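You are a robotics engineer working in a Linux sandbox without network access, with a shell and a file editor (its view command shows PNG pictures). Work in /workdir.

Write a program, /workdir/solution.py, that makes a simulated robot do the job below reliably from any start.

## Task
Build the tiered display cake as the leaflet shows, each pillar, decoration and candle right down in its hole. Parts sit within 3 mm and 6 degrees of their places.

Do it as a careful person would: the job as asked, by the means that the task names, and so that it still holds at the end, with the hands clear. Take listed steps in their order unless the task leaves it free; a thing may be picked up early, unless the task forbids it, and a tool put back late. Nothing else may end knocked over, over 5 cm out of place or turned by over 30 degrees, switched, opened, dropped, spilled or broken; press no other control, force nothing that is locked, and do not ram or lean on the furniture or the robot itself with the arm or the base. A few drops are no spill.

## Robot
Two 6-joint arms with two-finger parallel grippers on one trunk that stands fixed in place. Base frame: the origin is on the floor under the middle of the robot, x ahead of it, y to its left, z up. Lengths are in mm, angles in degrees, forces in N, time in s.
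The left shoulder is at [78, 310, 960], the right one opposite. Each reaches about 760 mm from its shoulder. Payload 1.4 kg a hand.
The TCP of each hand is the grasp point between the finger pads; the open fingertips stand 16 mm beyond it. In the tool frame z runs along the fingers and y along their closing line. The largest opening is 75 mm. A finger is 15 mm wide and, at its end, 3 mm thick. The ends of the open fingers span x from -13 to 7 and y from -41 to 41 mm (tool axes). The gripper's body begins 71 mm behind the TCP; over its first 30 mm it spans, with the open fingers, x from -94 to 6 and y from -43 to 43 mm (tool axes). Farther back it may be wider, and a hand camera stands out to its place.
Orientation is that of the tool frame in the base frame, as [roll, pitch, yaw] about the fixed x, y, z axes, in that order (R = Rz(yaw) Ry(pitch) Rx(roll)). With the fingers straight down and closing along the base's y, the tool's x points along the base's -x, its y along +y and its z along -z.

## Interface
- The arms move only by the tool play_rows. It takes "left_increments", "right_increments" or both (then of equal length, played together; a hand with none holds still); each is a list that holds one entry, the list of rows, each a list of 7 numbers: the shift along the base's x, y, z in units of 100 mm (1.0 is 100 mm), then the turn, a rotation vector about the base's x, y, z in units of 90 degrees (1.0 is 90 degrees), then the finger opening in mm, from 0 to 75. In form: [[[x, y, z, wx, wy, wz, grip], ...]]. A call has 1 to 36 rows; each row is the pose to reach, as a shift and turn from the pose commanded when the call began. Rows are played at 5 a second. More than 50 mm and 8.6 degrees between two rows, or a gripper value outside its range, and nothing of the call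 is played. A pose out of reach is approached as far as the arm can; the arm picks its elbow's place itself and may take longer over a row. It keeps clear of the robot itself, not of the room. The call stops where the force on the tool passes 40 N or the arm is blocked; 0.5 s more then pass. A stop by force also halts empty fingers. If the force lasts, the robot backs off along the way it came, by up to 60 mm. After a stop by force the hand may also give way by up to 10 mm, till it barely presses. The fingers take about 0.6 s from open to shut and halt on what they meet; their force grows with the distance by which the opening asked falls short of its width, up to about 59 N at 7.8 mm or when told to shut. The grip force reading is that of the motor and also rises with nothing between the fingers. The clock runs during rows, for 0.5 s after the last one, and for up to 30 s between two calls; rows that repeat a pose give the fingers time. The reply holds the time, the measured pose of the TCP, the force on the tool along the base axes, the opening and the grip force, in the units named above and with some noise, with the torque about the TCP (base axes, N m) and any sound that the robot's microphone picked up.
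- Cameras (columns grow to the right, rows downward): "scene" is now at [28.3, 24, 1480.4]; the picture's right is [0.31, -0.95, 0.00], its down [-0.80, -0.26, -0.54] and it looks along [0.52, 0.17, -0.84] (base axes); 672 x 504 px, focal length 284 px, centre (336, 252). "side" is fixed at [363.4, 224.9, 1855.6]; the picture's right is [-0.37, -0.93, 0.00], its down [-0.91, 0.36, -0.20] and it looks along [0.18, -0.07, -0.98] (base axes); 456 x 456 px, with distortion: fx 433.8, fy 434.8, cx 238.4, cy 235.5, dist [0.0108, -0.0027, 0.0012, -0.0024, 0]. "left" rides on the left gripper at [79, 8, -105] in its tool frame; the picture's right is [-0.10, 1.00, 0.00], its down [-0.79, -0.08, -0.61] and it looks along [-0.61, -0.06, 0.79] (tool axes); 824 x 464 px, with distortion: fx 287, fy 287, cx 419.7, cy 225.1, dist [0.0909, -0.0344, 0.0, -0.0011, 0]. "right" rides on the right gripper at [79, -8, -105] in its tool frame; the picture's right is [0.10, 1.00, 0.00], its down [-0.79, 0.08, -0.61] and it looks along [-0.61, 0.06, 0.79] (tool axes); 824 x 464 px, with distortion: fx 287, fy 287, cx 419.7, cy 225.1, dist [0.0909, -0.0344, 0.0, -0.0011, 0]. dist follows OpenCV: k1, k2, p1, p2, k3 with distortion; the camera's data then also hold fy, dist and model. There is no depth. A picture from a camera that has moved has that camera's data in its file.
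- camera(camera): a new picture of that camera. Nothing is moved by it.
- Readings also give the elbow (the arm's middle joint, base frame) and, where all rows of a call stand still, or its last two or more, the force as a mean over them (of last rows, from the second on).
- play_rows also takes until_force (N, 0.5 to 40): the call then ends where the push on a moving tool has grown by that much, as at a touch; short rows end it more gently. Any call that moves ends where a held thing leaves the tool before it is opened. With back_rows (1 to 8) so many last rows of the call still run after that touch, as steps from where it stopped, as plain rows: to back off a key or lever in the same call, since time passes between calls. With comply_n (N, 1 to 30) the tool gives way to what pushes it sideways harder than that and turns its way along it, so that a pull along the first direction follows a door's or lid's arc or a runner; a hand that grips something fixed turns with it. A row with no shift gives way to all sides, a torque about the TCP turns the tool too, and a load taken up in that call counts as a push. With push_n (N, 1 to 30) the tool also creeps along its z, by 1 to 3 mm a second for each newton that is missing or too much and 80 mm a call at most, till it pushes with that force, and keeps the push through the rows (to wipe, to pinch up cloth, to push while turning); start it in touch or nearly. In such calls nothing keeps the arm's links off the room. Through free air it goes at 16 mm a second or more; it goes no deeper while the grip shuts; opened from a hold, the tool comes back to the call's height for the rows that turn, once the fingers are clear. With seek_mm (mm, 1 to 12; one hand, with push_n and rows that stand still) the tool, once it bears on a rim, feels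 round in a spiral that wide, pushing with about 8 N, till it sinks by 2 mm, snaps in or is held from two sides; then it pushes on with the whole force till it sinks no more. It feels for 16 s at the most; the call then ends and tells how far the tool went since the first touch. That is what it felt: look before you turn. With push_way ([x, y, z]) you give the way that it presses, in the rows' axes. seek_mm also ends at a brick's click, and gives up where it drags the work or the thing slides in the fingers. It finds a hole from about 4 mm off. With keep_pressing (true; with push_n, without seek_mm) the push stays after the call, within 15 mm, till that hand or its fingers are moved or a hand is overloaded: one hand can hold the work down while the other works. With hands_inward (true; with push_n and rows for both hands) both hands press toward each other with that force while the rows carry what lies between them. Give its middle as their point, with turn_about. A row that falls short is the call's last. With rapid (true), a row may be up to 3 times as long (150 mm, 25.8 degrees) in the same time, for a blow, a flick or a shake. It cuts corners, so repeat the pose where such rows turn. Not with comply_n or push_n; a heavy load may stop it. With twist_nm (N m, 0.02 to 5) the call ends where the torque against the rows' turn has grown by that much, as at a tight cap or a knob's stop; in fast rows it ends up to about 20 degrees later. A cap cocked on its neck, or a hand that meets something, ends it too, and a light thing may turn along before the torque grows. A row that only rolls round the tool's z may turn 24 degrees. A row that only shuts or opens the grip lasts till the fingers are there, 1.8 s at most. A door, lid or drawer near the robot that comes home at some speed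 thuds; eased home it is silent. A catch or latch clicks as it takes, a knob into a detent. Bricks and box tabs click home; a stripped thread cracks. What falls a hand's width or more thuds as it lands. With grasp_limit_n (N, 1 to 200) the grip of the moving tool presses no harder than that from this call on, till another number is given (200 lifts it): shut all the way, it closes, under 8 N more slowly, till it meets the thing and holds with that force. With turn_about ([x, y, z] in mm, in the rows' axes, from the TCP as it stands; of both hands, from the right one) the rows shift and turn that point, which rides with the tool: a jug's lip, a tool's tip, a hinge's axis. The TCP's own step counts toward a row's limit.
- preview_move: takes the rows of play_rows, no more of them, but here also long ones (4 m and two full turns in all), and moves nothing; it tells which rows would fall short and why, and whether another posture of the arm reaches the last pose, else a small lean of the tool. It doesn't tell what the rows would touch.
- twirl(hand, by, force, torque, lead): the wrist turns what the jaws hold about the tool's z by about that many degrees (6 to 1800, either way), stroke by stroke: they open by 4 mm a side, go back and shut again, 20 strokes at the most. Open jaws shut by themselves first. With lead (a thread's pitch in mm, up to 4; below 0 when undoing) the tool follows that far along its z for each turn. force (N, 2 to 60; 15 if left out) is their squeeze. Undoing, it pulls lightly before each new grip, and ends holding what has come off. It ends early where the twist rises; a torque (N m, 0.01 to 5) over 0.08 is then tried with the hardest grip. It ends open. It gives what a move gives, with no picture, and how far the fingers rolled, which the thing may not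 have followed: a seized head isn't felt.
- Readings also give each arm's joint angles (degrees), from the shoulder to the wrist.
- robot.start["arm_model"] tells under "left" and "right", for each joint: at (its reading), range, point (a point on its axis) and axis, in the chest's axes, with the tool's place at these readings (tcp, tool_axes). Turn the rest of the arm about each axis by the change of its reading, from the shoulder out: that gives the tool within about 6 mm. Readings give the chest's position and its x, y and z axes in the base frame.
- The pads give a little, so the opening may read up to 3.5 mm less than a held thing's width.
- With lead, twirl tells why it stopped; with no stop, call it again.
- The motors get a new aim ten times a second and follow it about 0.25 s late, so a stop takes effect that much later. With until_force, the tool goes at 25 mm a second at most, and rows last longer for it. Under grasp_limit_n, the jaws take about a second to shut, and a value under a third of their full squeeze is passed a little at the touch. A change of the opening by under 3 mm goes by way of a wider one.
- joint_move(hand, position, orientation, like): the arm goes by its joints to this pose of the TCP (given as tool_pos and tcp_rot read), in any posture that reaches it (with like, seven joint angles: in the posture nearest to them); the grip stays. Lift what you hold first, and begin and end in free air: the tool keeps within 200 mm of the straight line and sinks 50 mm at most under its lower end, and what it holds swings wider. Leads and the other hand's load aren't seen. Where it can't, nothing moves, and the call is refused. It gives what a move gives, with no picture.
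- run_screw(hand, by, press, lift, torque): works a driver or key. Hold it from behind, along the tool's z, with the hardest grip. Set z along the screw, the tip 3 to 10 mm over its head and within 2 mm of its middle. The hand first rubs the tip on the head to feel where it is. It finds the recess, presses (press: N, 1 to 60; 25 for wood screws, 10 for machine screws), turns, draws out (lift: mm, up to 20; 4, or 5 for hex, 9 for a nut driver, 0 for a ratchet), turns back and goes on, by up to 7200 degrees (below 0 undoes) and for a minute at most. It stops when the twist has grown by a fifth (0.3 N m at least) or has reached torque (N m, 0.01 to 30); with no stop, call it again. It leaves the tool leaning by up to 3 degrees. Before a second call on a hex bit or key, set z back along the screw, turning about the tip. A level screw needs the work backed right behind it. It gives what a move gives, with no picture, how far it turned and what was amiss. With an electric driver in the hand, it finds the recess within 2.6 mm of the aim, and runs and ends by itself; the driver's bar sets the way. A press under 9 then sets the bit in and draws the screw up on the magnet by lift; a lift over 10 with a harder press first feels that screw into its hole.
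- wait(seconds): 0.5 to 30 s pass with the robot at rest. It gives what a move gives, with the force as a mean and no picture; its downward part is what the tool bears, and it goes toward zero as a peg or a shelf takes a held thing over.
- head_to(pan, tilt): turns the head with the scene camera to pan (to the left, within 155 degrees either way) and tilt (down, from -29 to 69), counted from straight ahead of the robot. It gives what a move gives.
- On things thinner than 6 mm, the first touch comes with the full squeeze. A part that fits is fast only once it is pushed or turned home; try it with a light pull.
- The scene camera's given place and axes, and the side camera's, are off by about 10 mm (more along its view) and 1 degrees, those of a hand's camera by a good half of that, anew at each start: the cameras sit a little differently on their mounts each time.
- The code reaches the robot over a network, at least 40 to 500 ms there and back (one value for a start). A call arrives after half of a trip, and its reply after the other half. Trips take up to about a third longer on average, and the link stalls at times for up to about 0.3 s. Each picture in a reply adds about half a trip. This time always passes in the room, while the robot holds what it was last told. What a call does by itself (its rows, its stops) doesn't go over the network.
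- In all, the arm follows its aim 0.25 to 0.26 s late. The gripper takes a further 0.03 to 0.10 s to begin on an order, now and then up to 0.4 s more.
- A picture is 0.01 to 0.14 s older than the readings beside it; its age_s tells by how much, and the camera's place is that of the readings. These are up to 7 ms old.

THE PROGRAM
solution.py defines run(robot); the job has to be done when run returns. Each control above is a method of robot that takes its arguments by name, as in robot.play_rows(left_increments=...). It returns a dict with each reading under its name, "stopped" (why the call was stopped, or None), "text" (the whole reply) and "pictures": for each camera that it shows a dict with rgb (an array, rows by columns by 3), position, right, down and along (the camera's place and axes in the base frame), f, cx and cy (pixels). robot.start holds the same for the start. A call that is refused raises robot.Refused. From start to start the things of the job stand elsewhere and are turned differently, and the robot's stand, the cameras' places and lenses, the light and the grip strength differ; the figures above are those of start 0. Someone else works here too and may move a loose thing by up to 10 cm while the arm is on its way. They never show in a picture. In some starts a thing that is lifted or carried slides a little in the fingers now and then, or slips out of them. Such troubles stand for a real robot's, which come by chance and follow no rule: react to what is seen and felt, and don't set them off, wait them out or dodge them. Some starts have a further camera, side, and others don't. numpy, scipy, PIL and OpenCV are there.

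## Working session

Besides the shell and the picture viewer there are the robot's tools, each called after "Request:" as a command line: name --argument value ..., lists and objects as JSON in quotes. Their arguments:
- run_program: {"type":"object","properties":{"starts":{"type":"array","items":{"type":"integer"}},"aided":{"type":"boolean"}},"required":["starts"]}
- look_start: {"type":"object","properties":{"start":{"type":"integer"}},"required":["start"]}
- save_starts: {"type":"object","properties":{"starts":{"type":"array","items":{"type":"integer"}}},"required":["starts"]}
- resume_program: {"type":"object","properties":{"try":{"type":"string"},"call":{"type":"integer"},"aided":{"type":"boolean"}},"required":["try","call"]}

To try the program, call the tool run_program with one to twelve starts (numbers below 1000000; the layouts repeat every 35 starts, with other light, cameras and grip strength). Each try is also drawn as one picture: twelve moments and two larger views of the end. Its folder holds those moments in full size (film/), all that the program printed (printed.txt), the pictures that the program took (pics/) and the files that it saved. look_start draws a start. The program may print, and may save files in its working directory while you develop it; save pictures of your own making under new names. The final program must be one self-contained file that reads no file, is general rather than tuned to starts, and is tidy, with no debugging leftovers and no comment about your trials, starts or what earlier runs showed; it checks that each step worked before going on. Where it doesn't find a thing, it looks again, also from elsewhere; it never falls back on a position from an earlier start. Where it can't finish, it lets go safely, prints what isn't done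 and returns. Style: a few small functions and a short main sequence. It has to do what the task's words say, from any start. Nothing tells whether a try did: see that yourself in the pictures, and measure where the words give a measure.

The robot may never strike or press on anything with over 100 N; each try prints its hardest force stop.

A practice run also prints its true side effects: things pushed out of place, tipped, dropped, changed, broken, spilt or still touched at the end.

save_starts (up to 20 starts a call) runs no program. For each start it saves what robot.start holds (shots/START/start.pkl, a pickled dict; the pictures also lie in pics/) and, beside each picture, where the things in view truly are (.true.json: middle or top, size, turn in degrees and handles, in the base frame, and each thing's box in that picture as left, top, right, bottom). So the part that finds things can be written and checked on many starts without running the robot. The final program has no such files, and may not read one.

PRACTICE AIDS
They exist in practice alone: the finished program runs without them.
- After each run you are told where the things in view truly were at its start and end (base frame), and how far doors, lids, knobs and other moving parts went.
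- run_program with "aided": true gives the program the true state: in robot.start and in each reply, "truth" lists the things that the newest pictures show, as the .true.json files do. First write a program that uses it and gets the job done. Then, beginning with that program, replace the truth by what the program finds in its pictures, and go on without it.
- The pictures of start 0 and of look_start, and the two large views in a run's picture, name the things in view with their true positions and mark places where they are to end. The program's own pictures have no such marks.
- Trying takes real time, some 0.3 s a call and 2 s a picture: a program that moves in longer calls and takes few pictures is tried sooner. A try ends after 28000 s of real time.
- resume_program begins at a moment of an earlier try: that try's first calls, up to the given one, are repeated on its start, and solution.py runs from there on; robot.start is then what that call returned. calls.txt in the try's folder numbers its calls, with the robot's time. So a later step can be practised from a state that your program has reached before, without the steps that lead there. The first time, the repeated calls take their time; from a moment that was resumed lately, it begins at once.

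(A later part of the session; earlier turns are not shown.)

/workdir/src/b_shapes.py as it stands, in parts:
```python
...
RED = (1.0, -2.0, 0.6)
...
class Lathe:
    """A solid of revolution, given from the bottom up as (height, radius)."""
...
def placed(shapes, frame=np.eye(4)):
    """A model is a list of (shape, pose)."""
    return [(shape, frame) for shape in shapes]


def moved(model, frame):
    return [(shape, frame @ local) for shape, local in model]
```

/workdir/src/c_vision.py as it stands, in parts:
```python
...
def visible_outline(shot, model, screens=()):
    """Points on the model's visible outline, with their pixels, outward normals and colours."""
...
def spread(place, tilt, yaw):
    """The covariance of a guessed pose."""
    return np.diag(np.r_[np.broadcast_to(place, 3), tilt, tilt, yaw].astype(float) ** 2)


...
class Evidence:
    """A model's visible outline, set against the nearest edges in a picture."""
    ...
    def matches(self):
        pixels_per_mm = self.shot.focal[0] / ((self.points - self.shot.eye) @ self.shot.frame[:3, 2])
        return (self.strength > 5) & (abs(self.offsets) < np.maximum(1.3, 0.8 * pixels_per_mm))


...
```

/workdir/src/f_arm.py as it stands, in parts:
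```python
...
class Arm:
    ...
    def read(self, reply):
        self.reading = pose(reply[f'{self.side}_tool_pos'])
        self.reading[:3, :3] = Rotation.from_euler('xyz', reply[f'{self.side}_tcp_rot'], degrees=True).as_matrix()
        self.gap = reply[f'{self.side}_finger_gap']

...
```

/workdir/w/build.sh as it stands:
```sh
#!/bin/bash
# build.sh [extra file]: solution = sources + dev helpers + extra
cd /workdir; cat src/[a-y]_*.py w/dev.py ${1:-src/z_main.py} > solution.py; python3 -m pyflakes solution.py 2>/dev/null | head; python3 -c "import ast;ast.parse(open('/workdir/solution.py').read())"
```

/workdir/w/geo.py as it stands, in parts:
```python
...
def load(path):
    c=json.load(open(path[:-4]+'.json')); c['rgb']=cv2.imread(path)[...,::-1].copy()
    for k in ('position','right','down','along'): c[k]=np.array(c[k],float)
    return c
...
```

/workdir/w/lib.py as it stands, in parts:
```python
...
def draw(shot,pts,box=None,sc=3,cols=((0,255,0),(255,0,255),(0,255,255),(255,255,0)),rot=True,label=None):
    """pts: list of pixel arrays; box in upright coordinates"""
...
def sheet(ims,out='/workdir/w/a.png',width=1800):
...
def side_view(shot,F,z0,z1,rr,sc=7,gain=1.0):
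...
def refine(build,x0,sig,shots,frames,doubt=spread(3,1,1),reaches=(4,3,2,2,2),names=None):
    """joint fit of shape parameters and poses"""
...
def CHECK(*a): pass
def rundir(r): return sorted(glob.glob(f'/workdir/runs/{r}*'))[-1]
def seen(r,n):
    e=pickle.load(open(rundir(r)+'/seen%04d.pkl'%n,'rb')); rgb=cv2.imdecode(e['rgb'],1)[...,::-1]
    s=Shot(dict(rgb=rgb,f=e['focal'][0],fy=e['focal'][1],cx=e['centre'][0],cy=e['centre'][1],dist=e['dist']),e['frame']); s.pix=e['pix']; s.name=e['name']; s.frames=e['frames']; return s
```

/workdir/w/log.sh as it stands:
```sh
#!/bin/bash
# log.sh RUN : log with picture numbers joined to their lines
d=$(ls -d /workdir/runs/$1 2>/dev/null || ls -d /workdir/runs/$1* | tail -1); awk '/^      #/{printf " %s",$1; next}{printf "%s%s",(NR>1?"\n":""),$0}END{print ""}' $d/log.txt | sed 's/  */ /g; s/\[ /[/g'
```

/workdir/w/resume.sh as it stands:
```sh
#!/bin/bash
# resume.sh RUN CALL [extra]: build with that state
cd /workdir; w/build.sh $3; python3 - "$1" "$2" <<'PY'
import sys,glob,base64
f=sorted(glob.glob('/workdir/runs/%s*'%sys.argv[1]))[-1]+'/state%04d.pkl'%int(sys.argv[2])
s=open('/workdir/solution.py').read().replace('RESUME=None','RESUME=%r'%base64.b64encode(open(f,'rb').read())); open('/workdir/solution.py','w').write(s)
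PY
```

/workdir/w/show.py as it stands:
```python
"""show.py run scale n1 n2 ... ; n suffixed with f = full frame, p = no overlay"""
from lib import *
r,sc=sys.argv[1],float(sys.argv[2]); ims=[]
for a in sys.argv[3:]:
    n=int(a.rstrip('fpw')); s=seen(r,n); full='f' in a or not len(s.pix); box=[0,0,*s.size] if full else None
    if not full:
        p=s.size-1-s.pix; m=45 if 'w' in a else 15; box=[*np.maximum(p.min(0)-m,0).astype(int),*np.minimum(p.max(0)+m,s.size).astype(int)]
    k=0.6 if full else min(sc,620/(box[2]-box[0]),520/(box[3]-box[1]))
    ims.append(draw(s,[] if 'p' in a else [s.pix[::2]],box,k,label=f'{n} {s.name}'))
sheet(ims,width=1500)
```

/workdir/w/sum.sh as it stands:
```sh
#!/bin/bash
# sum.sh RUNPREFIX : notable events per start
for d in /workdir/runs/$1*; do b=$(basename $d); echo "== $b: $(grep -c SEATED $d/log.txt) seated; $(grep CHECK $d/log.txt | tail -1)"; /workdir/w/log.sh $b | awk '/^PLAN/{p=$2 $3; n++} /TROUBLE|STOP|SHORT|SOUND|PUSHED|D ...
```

```bash
cd /workdir; w/sum.sh 024 20; w/log.sh 024_start2 | awk '/PLAN rose/{f=1} f' | head -60 | cut -c1-200
```

```text
== 024_start1: 20 seated; CHECK END call 700 sim 1734.00 real 1857 cpu 204
 1 bellleft: DRAWN [476.3 153.0 822.0] -2.36 goal [475.0 152.1 822.0]
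 11 smalltier: TROUBLE the small tier is not where it was
 16 candleholder: TROUBLE the low rack is not where it was
 22 heartleft: PUSHED [560.5 161.0 822.0] -6.04 home [585.9 170.4 822.0] -3.23
 22 heartleft: PUSHED [585.7 165.4 822.0] -9.39 home [585.9 170.4 822.0] -3.23
== 024_start10: 7 seated; CHECK trouble call 448 sim 1187.50 real 1266 cpu 153
 1 bellleft: DRAWN [475.6 134.1 822.0] -4.65 goal [475.0 133.6 822.0]
 7 roseleft: TROUBLE the rose is not where it was
 8 roseleft: TROUBLE the rose is not where it was
 9 roseleft: TROUBLE the rose is not where it was
 11 roseleft: TROUBLE the rose is not where it was
 12 roseleft: TROUBLE the rose did not go into its place
 12 roseleft: TROUBLE the rose did not go into its place
 12 roseleft: TROUBLE the rose could not be brought over its place
 12 roseleft: TROUBLE the large tier is not where it was
== 024_start2: 6 seated; CHECK trouble call 231 sim 588.50 real 598 cpu 91
 1 bellleft: DRAWN [475.8 187.3 822.0] -5.02 goal [475.0 188.6 822.0]
 7 roseleft: TROUBLE the rose is not where it was
 8 roseleft: TROUBLE the rose is not where it was
 9 roseleft: TROUBLE the rose is not where it was
 10 roseleft: TROUBLE the rose is not where it was
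 11 roseleft: TROUBLE the rose is not where it was
== 024_start5: 5 seated; CHECK trouble call 249 sim 760.30 real 799 cpu 77
 1 bellleft: DRAWN [478.0 186.3 822.0] 0.17 goal [475.0 186.9 822.0]
 6 roseleft: TROUBLE the rose could not be brought over its place
 6 roseleft: STOPPED 227 stopped in row 4 (left hand): the force on the tool passed its limit at 40 N (the readings are from after the stop); the commanded pose is now th
 6 roseleft: TROUBLE the rose is not to be seen in the hand
 6 roseleft: TROUBLE the rose is not to be seen in the hand
 6 roseleft: TROUBLE the rose is not to be seen in the hand
 6 roseleft: TROUBLE the rose is not to be seen in the hand
== 024_start7: 8 seated; CHECK trouble call 464 sim 1223.70 real 1299 cpu 124
 1 bellleft: TROUBLE the fingers missed the bell
 2 bellleft: SOUND 21 heard: thud
 2 bellleft: DRAWN [475.2 168.3 822.0] -1.59 goal [475.0 168.5 822.0]
 7 roseleft: TROUBLE the rose did not go into its place
 7 roseleft: TROUBLE the rose did not go into its place
 7 roseleft: TROUBLE the rose did not go into its place
 10 roseleft: STOPPED 441 stopped in row 3 (left hand): the force on the tool passed its limit at 40 N (the readings are from after the stop); the commanded pose is now t
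 10 roseleft: SHORT 448 ["right hand out of reach, approached as far as the arm can: row 26 (row 26: the arm would meet the robot's body; short by 26.0 mm and 3.0 degrees
 10 roseleft: TROUBLE the right hand found no free way
 10 roseleft: SHORT 452 ["right hand out of reach, approached as far as the arm can: row 26 (row 26: the arm would meet the robot's body; short by 31.0 mm and 3.0 degrees
 10 roseleft: TROUBLE the right hand found no free way
 10 roseleft: SHORT 456 ["right hand out of reach, approached as far as the arm can: row 26 (row 26: the arm would meet the robot's body; short by 33.0 mm and 4.0 degrees
 10 roseleft: TROUBLE the right hand found no free way
 10 roseleft: SHORT 460 ["right hand out of reach, approached as far as the arm can: row 26 (row 26: the arm would meet the robot's body; short by 33.0 mm and 4.0 degrees
 10 roseleft: TROUBLE the right hand found no free way
 10 roseleft: SHORT 464 ["right hand out of reach, approached as far as the arm can: row 26 (row 26: the arm would meet the robot's body; short by 32.0 mm and 4.0 degrees
 10 roseleft: TROUBLE the right hand found no free way
== 024_start8: 5 seated; CHECK trouble call 294 sim 780.50 real 796 cpu 109
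 1 bellleft: DRAWN [479.2 231.5 822.0] 0.47 goal [475.0 231.8 822.0]
 6 roseleft: TROUBLE the rose is not where it was
 7 roseleft: TROUBLE the rose is not where it was
 8 roseleft: TROUBLE the rose is not where it was
 9 roseleft: TROUBLE the rose did not go into its place
 9 roseleft: TROUBLE the rose did not go into its place
PLAN rose left [15.0 45.0 0.0 8.8 12.8] [391.7 541.9 782.0]
 travel right [230.0 -530.0 1050.0] rise 0 0 spare 12.0 [30.0 30.0] 35
 travel left [390.4 540.9 851.9] rise 0 60 spare 6.0 [20.0 30.0] 20
 sight left high rack [-0.8 -0.7 -2.2 0.1 1.2 -0.8] share 0.60 305
 moved left [-0.1 0.0 -0.1 -0.0 -0.0 0.0]
 moved rose [-0.1 0.0 -0.0 -0.1 -0.1 -0.0]
 adjust l/high rack 0.65(252) l/rose 0.43(53) #67
 sight left high rack [0.2 -1.1 -0.7 0.3 -0.2 0.2] share 0.57 295 #68
 moved left [0.2 0.1 -0.2 -0.2 0.1 -0.1]
 moved rose [-0.1 -0.1 -0.1 0.0 -0.0 0.0]
 adjust l/high rack 0.60(241) l/rose 0.43(54) #69
 settle [-1.4 -0.3 -0.7 -0.0 0.2 -0.0]
 settle [0.3 0.2 0.9 -0.1 0.0 0.1]
 grasp miss [0.3 0.2 0.9 -0.1 0.0 0.1]
 gripped rose 29.40 [0.1 0.1 -0.3 0.1 -0.1 -0.0] 14.30
 lifted 29.40 [1.1 -0.1 1.3 0.0 0.0 0.0] [0.9 0.9 -2.8]
 in hand [-2.4 -1.8 1.7 1.8 -2.1 0.0] [(0.69, 88), (0.8, 93)]
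 travel left [554.0 180.1 891.7] rise 0 0 spare 0.6 [17.7 25.0] 19
 side view 167 0.79
 travel right [502.8 23.8 890.8] rise 0 0 spare 12.0 [30.0 30.0] 29
 in hand [-2.3 0.3 2.8 0.0 0.8 -0.0] [(0.73, 91), (0.86, 90)]
 sight left large tier [-1.1 -1.5 -1.8 -2.1 -0.2 -0.6] share 0.85 391
 sight right large tier [-1.8 9.5 7.3 0.5 -1.7 1.4] share 0.60 753
 moved left [0.1 -0.0 -0.1 0.0 0.1 -0.0]
 moved right [-0.0 0.2 0.1 -0.0 -0.1 0.0]
 moved rose [2.8 -0.4 -3.7 -0.1 -0.3 0.1]
 adjust l/large tier 0.84(391) l/rose 0.70(89) r/large tier 0.60(754) r/rose 0.96(92) #70 #71
 tip [2.7 -0.0 50.1] tilt [1.9 0.4 0.6]
 settle [0.2 -0.4 -0.2 0.1 0.0 0.0]
 moved left [-0.1 0.1 0.1 -0.1 0.0 0.1]
 moved right [-0.0 -0.2 -1.2 -0.1 0.2 0.2]
 moved rose [0.3 -0.0 -0.3 0.1 0.6 0.0]
 adjust l/large tier 0.83(446) l/rose 0.75(89) r/large tier 0.60(757) r/rose 0.92(98) #72 #73
 tip [1.7 -0.8 28.6] tilt [0.1 0.6 0.1]
 moved left [0.4 -0.9 0.9 0.1 -0.1 -0.1]
 moved right [-0.0 -0.2 -0.4 0.0 0.1 0.0]
 moved rose [0.3 -0.1 0.1 -0.1 -0.5 0.0]
 adjust l/large tier 0.82(472) l/rose 0.64(61) r/large tier 0.60(751) r/rose 0.86(65) #74 #75
 tip [-0.7 -0.2 14.9] tilt [0.2 1.3 0.1]
 settle [0.1 0.0 3.0 -0.2 -0.3 0.1]
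 moved left [-0.2 0.2 -0.5 -0.0 0.1 -0.3]
 moved right [0.0 -0.0 -0.5 -0.0 0.1 0.1]
 moved rose [0.2 -0.0 -0.2 -0.1 -0.6 0.0]
 adjust l/large tier 0.82(480) l/rose 0.56(48) r/large tier 0.61(750) r/rose 0.80(41) #76 #77
 tip [0.4 0.0 2.3] tilt [-0.3 -0.8 -0.2]
 moved left [0.3 -0.2 0.3 -0.1 -0.0 0.3]
 moved right [-0.1 -0.0 -0.4 -0.0 0.0 0.0]
 moved rose [0.0 -0.0 0.0 0.1 -0.0 -0.0]
 adjust l/large tier 0.82(410) l/rose 0.32(53) r/large tier 0.58(732) r/rose 0.82(60) #78 #79
SEATED rose 0.58 113 [0.0 -0.0 0.0 0.1 -0.0 -0.0]
CHECK rose call 207 sim 508.60 real 519 cpu 62
PLAN rose left [10.0 52.5 -82.5 9.2 13.2] [399.5 589.7 782.0]
 travel right [230.0 -530.0 1050.0] rise 0 0 spare 12.0 [30.0 30.0] 29
 travel left [399.0 589.1 852.0] rise 30 0 spare 2.4 [23.4 30.0] 22
 sight left high rack [-4.1 -0.5 -0.7 0.9 0.1 -0.1] share 0.61 171
 moved left [-0.1 -0.0 -0.0 -0.0 -0.1 -0.0]
 moved rose [-0.0 -0.1 -0.0 0.2 -0.0 0.0]
 adjust l/high rack 0.80(117) l/rose 0.31(55) #80
TROUBLE the rose is not where it was
CHECK trouble call 211 sim 530.60 real 540 cpu 69
```

View /workdir/runs/024_start1/film.png

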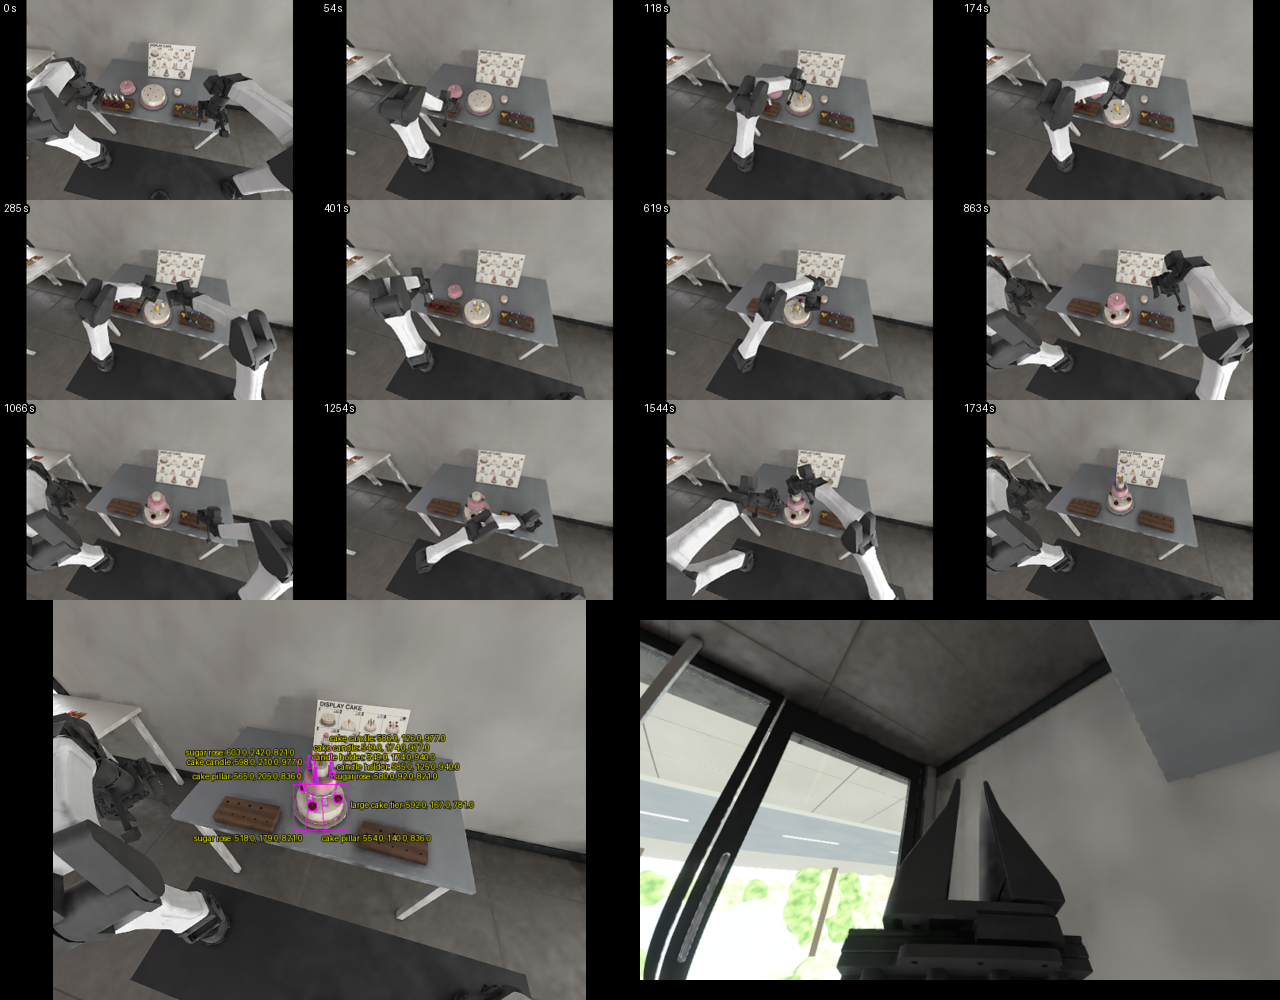

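```bash
cd /workdir/w; python3 show.py 024_start2 5 67w 67wp 69w 69wp 70 71 78 79 80w 80wp 80f
```

```text
(no output)
```

View /workdir/w/a.png

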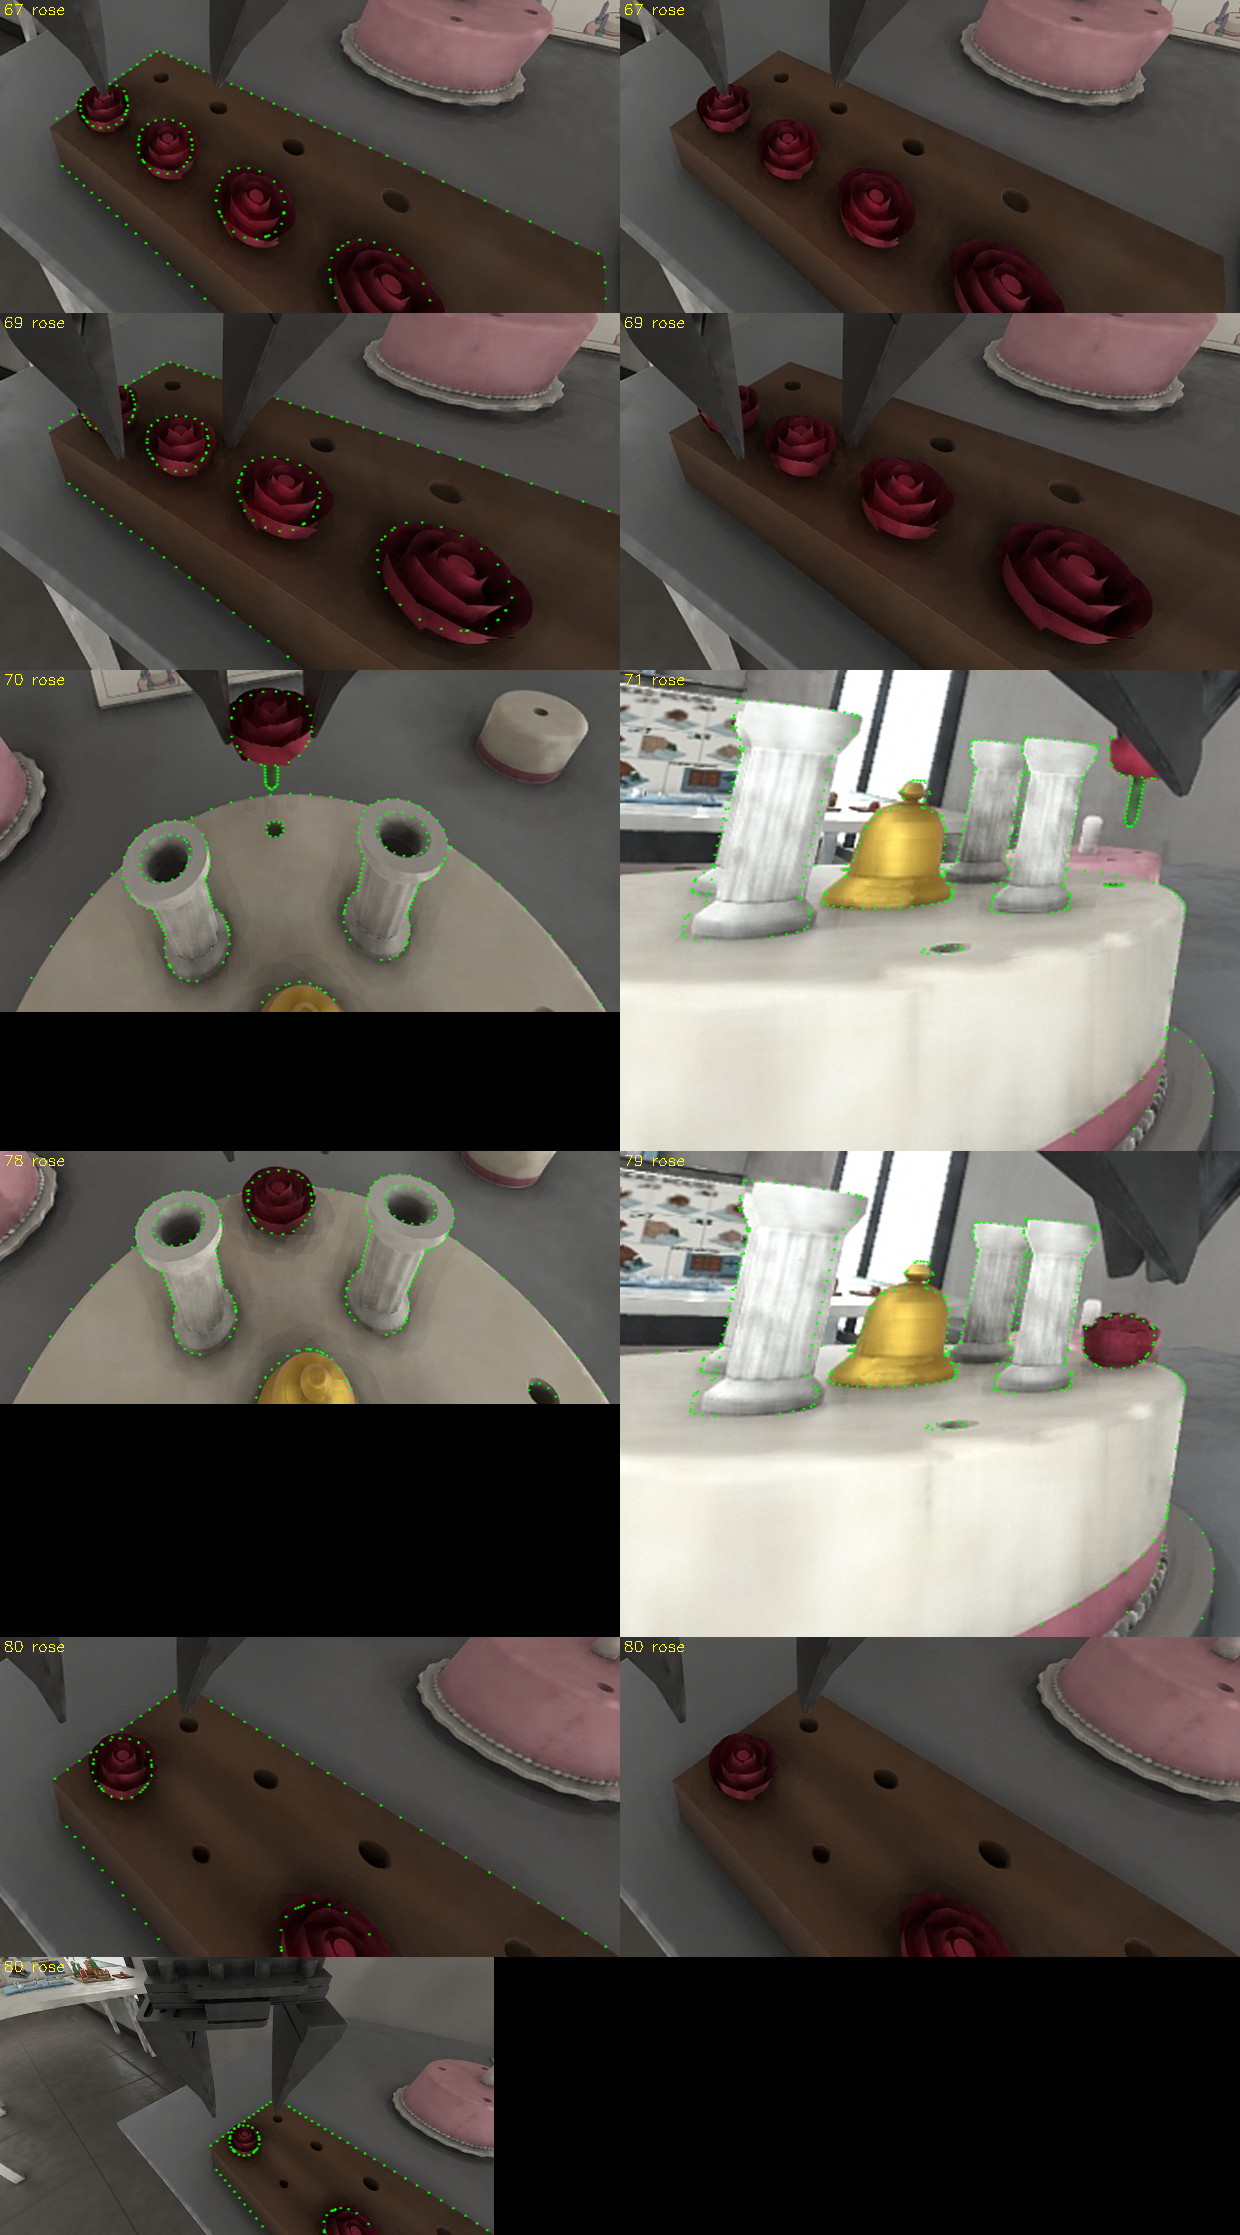

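```bash
cd /workdir; w/log.sh 024_start5 | awk '/PLAN rose/{f=1} f' | grep -v "moved" | head -50 | cut -c1-200; python3 - <<'E'
import json
for t in json.load(open('/workdir/shots/0/pics/000_scene.true.json'))['things'] if isinstance(json.load(open('/workdir/shots/0/pics/000_scene.true.json')),dict) else json.load(open('/workdir/shots/0/pics/000_scene.true.json')): 
    if 'rose' in str(t) or 'bell' in str(t): print(t)
E
```

```text
PLAN rose left [15.0 37.5 0.0 8.8 12.8] [433.5 601.0 782.0]
 travel right [230.0 -530.0 1050.0] rise 30 0 spare 4.1 [29.7 30.0] 37
 travel left [432.3 600.0 851.9] rise 0 60 spare 7.2 [21.5 30.0] 21
 sight left high rack [0.1 -3.2 5.5 -0.1 0.5 -0.1] share 0.55 246 #69
 adjust l/high rack 0.57(192) l/rose 0.45(53) #70
 sight left high rack [-0.9 -1.2 0.3 -0.2 0.5 -0.3] share 0.57 242 #71
 adjust l/high rack 0.54(189) l/rose 0.42(53) #72
 settle [0.1 0.0 0.2 0.2 0.1 -0.1]
 grasp miss [0.1 0.0 0.2 0.2 0.1 -0.1]
 gripped rose 29.90 [0.2 -0.3 0.4 -0.1 0.1 0.1] 16.50
 lifted 29.90 [-0.5 -0.4 -0.3 -0.1 0.1 -0.0] [-0.2 -0.4 -2.5]
 in hand [-0.8 -1.0 -0.9 0.5 -1.1 -0.0] [(0.74, 88), (0.73, 89)]
 travel left [545.6 187.7 894.4] rise 180 0 spare 0.5 [13.5 19.1] 32
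 side view 155 0.79
 travel right [513.8 18.0 897.5] rise 0 0 spare 12.0 [30.0 30.0] 29
 in hand [0.2 -0.0 -0.0 0.0 -1.2 -0.0] [(0.69, 91), (0.73, 89)]
 sight left large tier [0.8 0.5 -0.2 -0.8 -0.9 0.3] share 0.92 429
 sight right large tier [-3.9 6.4 17.0 3.6 0.3 1.1] share 0.67 790
 adjust l/large tier 0.91(429) l/rose 0.69(91) r/large tier 0.67(791) r/rose 0.86(85) #73 #74
 tip [-12.3 2.0 45.7] tilt [1.4 0.6 -0.1]
 settle [-0.2 0.7 -1.0 0.0 0.0 -0.0]
 adjust l/large tier 0.88(393) l/rose 0.74(91) r/large tier 0.66(796) r/rose 0.87(101) #75 #76
 tip [-0.3 -1.0 28.5] tilt [-0.2 -0.1 -0.2]
 settle [14.7 -4.2 26.7 -1.3 -5.2 0.0]
 settle [13.1 -3.4 25.5 -1.1 -4.7 -0.1]
 settle [12.1 -3.8 25.2 -1.0 -4.5 -0.1]
 adjust l/large tier 0.87(447) l/rose 0.69(88) r/large tier 0.68(799) r/rose 0.86(77) #77 #78
 tip [-10.9 1.7 23.5] tilt [0.3 1.6 -0.0]
 settle [-1.8 0.5 2.6 -0.2 0.6 -0.1]
 settle [-1.3 0.6 2.5 -0.1 0.4 -0.0]
 settle [-1.2 0.4 2.4 0.1 0.2 -0.0]
 adjust l/large tier 0.54(654) l/rose 0.32(50) r/large tier 0.58(749) r/rose 0.55(20) #79 #80
POOR
 in hand [-0.0 -0.0 0.3 0.0 0.1 0.0] [(0.3, 50), (0.29, 52)]
 sight left large tier [-0.0 -0.1 0.2 0.1 0.2 -0.0] share 0.60 658
 sight right large tier [-0.0 0.1 0.0 -0.0 -0.0 0.0] share 0.58 750 #81
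 adjust l/large tier 0.56(656) l/rose 0.29(49) r/large tier 0.58(749) r/rose 0.53(19) #82 #83
POOR
 tip [-33.9 8.7 -1.6] tilt [2.2 7.4 -0.0]
 settle [-1.7 1.6 1.7 0.5 0.5 -0.1]
 settle [-1.2 1.0 1.3 0.3 0.3 -0.1]
 settle [-1.2 1.2 0.9 0.2 0.2 0.0]
 adjust l/large tier 0.56(657) l/rose 0.32(50) r/large tier 0.60(754) r/rose 0.47(19) #84 #85
POOR
 in hand [0.2 0.0 0.3 0.0 0.1 0.0] [(0.24, 49), (0.0, 0)]
 sight left large tier [-0.0 0.0 0.0 -0.0 -0.0 0.0] share 0.58 657 #86
 sight right large tier [0.0 -0.0 0.0 0.0 -0.0 -0.0] share 0.60 754 #87
 adjust l/large tier 0.56(657) l/rose 0.27(49) r/large tier 0.59(754) r/rose 0.47(19) #88 #89
POOR
 tip [-33.7 8.3 -1.5] tilt [1.9 7.4 -0.1]
{'name': 'sugar rose', 'centre': [448.0, 611.0, 781.0], 'size': [32.0, 32.0, 47.0], 'yaw': -92.0, 'tilt': 0, 'foot_top_z': [758.0, 805.0]}
{'name': 'sugar rose', 'centre': [447.0, 561.0, 781.0], 'size': [32.0, 32.0, 47.0], 'yaw': -92.0, 'tilt': 0, 'foot_top_z': [758.0, 805.0], 'box': [211, 215, 223, 225]}
{'name': 'sugar rose', 'centre': [445.0, 511.0, 781.0], 'size': [32.0, 32.0, 47.0], 'yaw': -92.0, 'tilt': 0, 'foot_top_z': [758.0, 805.0], 'box': [225, 219, 237, 229]}
{'name': 'sugar rose', 'centre': [444.0, 461.0, 781.0], 'size': [32.0, 32.0, 47.0], 'yaw': -92.0, 'tilt': 0, 'foot_top_z': [758.0, 805.0], 'box': [239, 223, 251, 233]}
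```

```bash
cd /workdir; w/log.sh 024_start7 | awk '/PLAN rose/{n++} n==2' | grep -v "moved" | head -60 | cut -c1-200
```

```text
PLAN rose left [10.0 37.5 -82.5 9.2 13.2] [414.5 506.6 782.0]
 travel right [230.0 -530.0 1050.0] rise 0 0 spare 12.0 [30.0 30.0] 28
 travel left [414.0 506.0 852.0] rise 30 0 spare 0.8 [23.4 30.0] 19
 sight left high rack [0.8 -2.0 -0.8 -0.1 0.9 0.4] share 0.63 292
 adjust l/high rack 0.68(238) l/rose 0.43(54) #202
 sight left high rack [0.3 -2.3 -0.5 0.7 0.2 0.2] share 0.61 273
 adjust l/high rack 0.63(221) l/rose 0.47(53) #203
 settle [1.0 -0.7 0.8 0.4 -0.1 0.0]
 settle [-0.5 -0.6 0.9 -0.0 0.0 0.1]
 grasp miss [-0.5 -0.6 0.9 -0.0 0.0 0.1]
 gripped rose 30.00 [-0.1 0.3 0.1 0.0 0.0 0.0] 14.70
 lifted 30.00 [1.1 0.5 1.1 0.2 -0.3 -0.0] [3.5 1.6 -2.7]
 in hand [-2.2 -3.0 3.6 1.1 -1.2 -0.0] [(0.68, 87), (0.86, 88)]
 travel left [471.6 89.3 890.2] rise 120 0 spare 7.0 [19.5 25.0] 40
 side view 236 0.95
 travel right [470.9 -76.9 890.0] rise 0 0 spare 12.0 [30.0 30.0] 25
 in hand [0.1 2.0 2.6 -0.4 0.0 -0.0] [(0.76, 87), (0.9, 88)]
 sight left large tier [0.0 -6.1 -0.3 -0.6 3.3 -0.4] share 0.78 456
 sight right large tier [-3.6 9.9 -10.4 -2.6 -2.9 4.3] share 0.59 928 #204
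 adjust l/large tier 0.76(453) l/rose 0.91(85) r/large tier 0.60(901) r/rose 0.39(97) #205 #206
 tip [-0.9 6.6 44.8] tilt [-0.4 -2.9 0.3]
 settle [0.1 0.5 0.7 -0.3 0.3 -0.1]
 adjust l/large tier 0.76(423) l/rose 0.88(86) r/large tier 0.63(810) r/rose 0.40(99) #207 #208
 tip [1.8 -2.4 28.9] tilt [-0.4 0.4 -0.3]
 settle [0.1 -0.2 0.5 -0.3 0.3 -0.2]
 adjust l/large tier 0.79(425) l/rose 0.81(88) r/large tier 0.66(817) r/rose 0.43(96) #209 #210
 tip [1.0 -2.5 28.6] tilt [-0.8 0.3 -0.2]
 settle [0.1 0.6 -1.8 0.1 0.2 0.1]
 settle [-0.2 0.0 0.7 0.1 -0.1 -0.2]
 adjust l/large tier 0.74(423) l/rose 0.66(82) r/large tier 0.65(823) r/rose 0.77(100) #211 #212
 tip [1.8 -1.3 26.5] tilt [-0.3 0.5 -0.3]
 adjust l/large tier 0.76(438) l/rose 0.44(52) r/large tier 0.66(756) r/rose 0.69(67) #213 #214
 tip [-0.3 0.9 13.1] tilt [1.6 1.7 -0.3]
 settle [0.8 1.1 0.2 0.2 -0.2 -0.0]
 adjust l/large tier 0.73(483) l/rose 0.45(49) r/large tier 0.65(682) r/rose 0.64(45) #215 #216
 tip [0.5 0.1 -0.2] tilt [0.0 -0.4 -0.1]
 adjust l/large tier 0.78(414) l/rose 0.33(54) r/large tier 0.66(843) r/rose 0.60(52) #217 #218
SEATED rose 0.46 106 [-0.2 -0.0 -0.5 0.2 -0.1 0.0]
CHECK rose call 404 sim 1035.60 real 1137 cpu 109
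```

```bash
cd /workdir; cat w/t.py; for s in 1 2 7 10; do w/log.sh 024_start$s | grep -B1 "SEATED rose" | grep adjust | sed "s/^/$s /"; done; python3 -c "
import pickle;print(pickle.load(open('w/edge.pkl','rb')))" | cut -c1-1500
```

```text
from lib import *
ims=[]
for n in map(int,sys.argv[5:]):
    s=seen(sys.argv[1],n); ims.append(side_view(s,s.frames[0],float(sys.argv[2]),float(sys.argv[3]),float(sys.argv[4]),7,1.6))
sheet(ims,width=1500)
1  adjust l/large tier 0.82(418) l/rose 0.37(54) r/large tier 0.62(772) r/rose 0.78(51) #82 #83
1  adjust l/large tier 0.74(398) l/rose 0.33(54) r/large tier 0.74(849) r/rose 0.76(49) #97 #98
1  adjust l/large tier 0.78(376) l/rose 0.26(54) r/large tier 0.69(848) r/rose 0.67(45) #111 #112
1  adjust l/large tier 0.62(906) l/rose 0.50(68) r/large tier 0.72(1137) r/rose 0.61(62) #123 #124
2  adjust l/large tier 0.82(410) l/rose 0.32(53) r/large tier 0.58(732) r/rose 0.82(60) #78 #79
7  adjust l/large tier 0.86(443) l/rose 0.31(55) r/large tier 0.59(725) r/rose 0.90(48) #200 #201
7  adjust l/large tier 0.78(414) l/rose 0.33(54) r/large tier 0.66(843) r/rose 0.60(52) #217 #218
7  adjust l/large tier 0.74(441) l/rose 0.33(54) r/large tier 0.61(705) r/rose 0.62(52) #230 #231
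10  adjust l/large tier 0.83(414) l/rose 0.30(53) r/large tier 0.69(740) r/rose 0.78(37) #96 #97
10  adjust l/large tier 0.82(390) l/rose 0.39(54) r/large tier 0.69(850) r/rose 0.62(61) #121 #122
{0: (np.float64(319.0), np.float64(0.0)), 1: (np.float64(369.0), np.float64(0.0)), 2: (np.float64(320.0), np.float64(-1.0)), 3: (np.float64(320.0), np.float64(1.0)), 4: (np.float64(319.0), np.float64(0.0)), 5: (np.float64(321.0), np.float64(0.0)), 6: (np.float64(325.0), np.float64(0.0)), 7: (np.float64(317.0), np.float64(-1.0)), 8: (np.float64(320.0), np.float64(0.0)), 9: (np.float64(322.0), np.float64(0.0)), 10: (np.float64(321.0), np.float64(-1.0)), 11: (np.float64(320.0), np.float64(0.0)), 12: (np.float64(321.0), np.float64(1.0)), 13: (np.float64(321.0), np.float64(-1.0)), 14: (np.float64(319.0), np.float64(0.0)), 15: (np.float64(321.0), np.float64(1.0)), 16: (np.float64(369.0), np.float64(0.0)), 17: (np.float64(321.0), np.float64(-1.0)), 18: (np.float64(320.0), np.float64(-1.0)), 19: (np.float64(322.0), np.float64(1.0)), 20: (np.float64(319.0), np.float64(1.0)), 21: (np.float64(319.0), np.float64(0.0)), 22: (np.float64(321.0), np.float64(1.0)), 23: (np.float64(370.0), np.float64(0.0)), 24: (np.float64(320.0), np.float64(-1.0)), 25: (np.float64(320.0), np.float64(0.0)), 26: (np.float64(318.0), np.float64(0.0)), 27: (np.float64(322.0), np.float64(0.0)), 28: (np.float64(319.0), np.float64(1.0)), 29: (np.float64(321.0), np.float64(-1.0)), 30: (np.float64(321.0), np.float64(1.0)), 31: (np.float64(321.0), np.float64(0.0)), 32: (np.float64(360.0), np.float64(-1.0)), 33: (np.float64(370.0), np.float64(-1.0)), 34: (np.float64(320.0), np.float64(-1.0))}
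```

```bash
cd /workdir/w; cat > t2.py <<'E'
from lib import *
ims=[]
for r,n in [('024_start1',82),('024_start1',83),('024_start1',97),('024_start1',98),('024_start1',111),('024_start1',112),('024_start1',123),('024_start1',124),('024_start7',217),('024_start7',218)]:
    s=seen(r,n); ims.append(side_view(s,s.frames[0],-15,40,22,7,1.6))
sheet(ims,width=1600)
E
python3 t2.py
```

```text
(no output)
```

View /workdir/w/a.png

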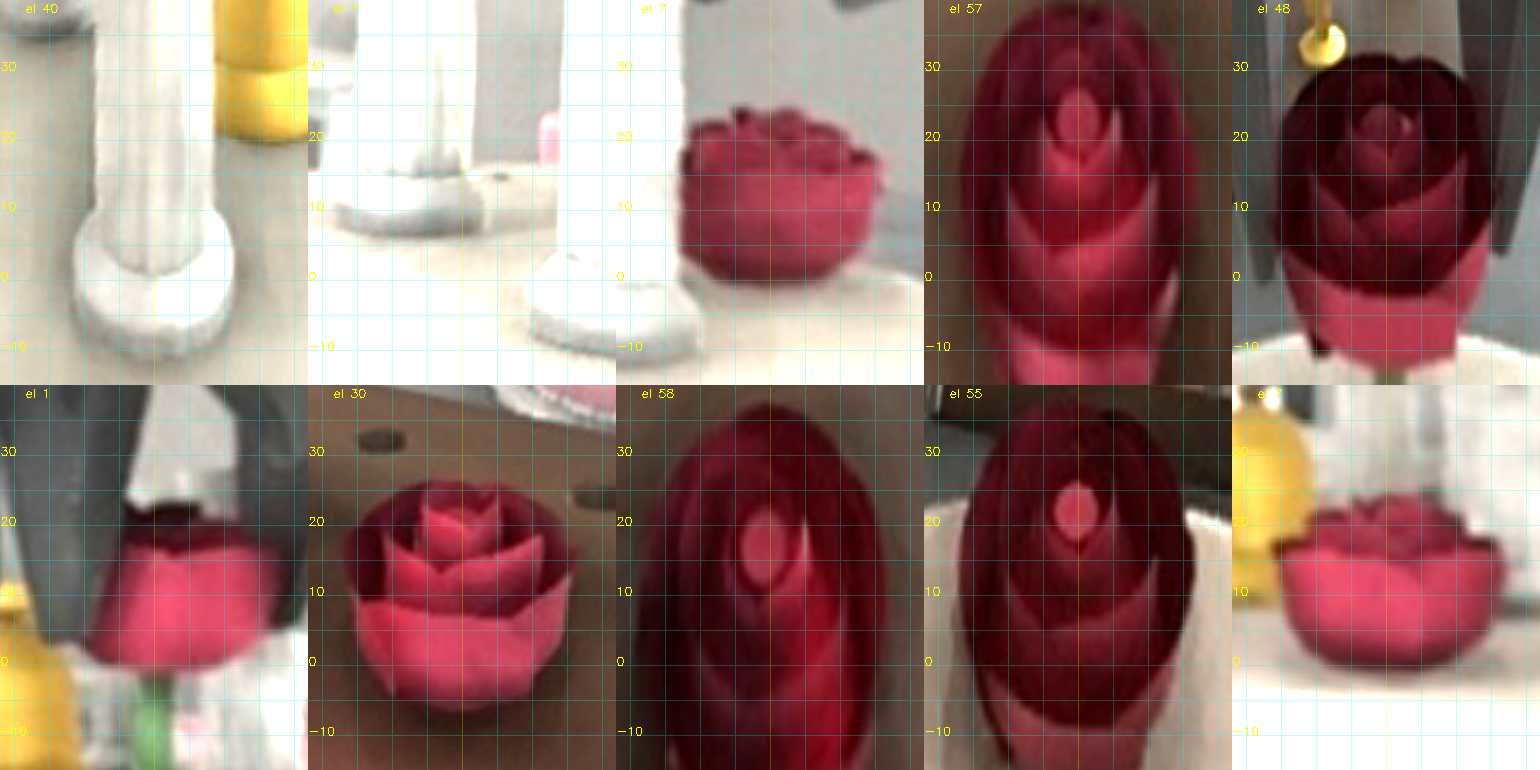

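```bash
cd /workdir/w; python3 - <<'E'
s=open('lib.py').read()
s=s.replace("def rundir(r): return sorted(glob.glob(f'/workdir/runs/{r}*'))[-1]","def rundir(r): return f'/workdir/runs/{r}' if os.path.isdir(f'/workdir/runs/{r}') else sorted(glob.glob(f'/workdir/runs/{r}*'))[-1]")
open('lib.py','w').write(s)
s=open('resume.sh').read()
s=s.replace("f=sorted(glob.glob('/workdir/runs/%s*'%sys.argv[1]))[-1]","f=sorted(glob.glob('/workdir/runs/%s*'%sys.argv[1]))[0]")
open('resume.sh','w').write(s)
E
cat > t2.py <<'E'
from lib import *
L=[('024_start1',(82,83,97,98,111,112,123,124)),('024_start2',(78,79)),('024_start7',(200,201,217,218,230,231)),('024_start10',(96,97,121,122))]
shots=[seen(r,n) for r,ns in L for n in ns]
# pairs share a pose: fit shape with poses nearly fixed
def build(x): return placed([Lathe([(0,x[0]),(4,x[1]),(10,x[2]),(x[3],x[4]),(x[3]+.3,11.5),(x[5],x[6]),(x[7],5)],RED,2.0)])
x,F=refine(build,[8.5,13,15,16.5,16.5,21,11,23.5],1.5,shots,[s.frames[0] for s in shots],doubt=spread(0.4,0.5,1),names='r0 r4 r10 zrim rrim z2 r2 ztop'.split())
ims=[]
for s,f in zip(shots,F):
    pts,pix,n,c=visible_outline(s,moved(build(x),f)); e=Evidence(s,moved(build(x),f),(),2)
    ims.append(draw(s,[pix],None,3.5,label='%.2f'%e.matches().mean()))
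sheet(ims,width=1500)
E
python3 t2.py
```

```text
median res 0.40 r0=7.6(0.2) r4=13.1(0.1) r10=15.2(0.1) zrim=17.3(0.1) rrim=16.5(0.0) z2=20.9(0.2) r2=11.3(0.2) ztop=23.5(0.1)
```

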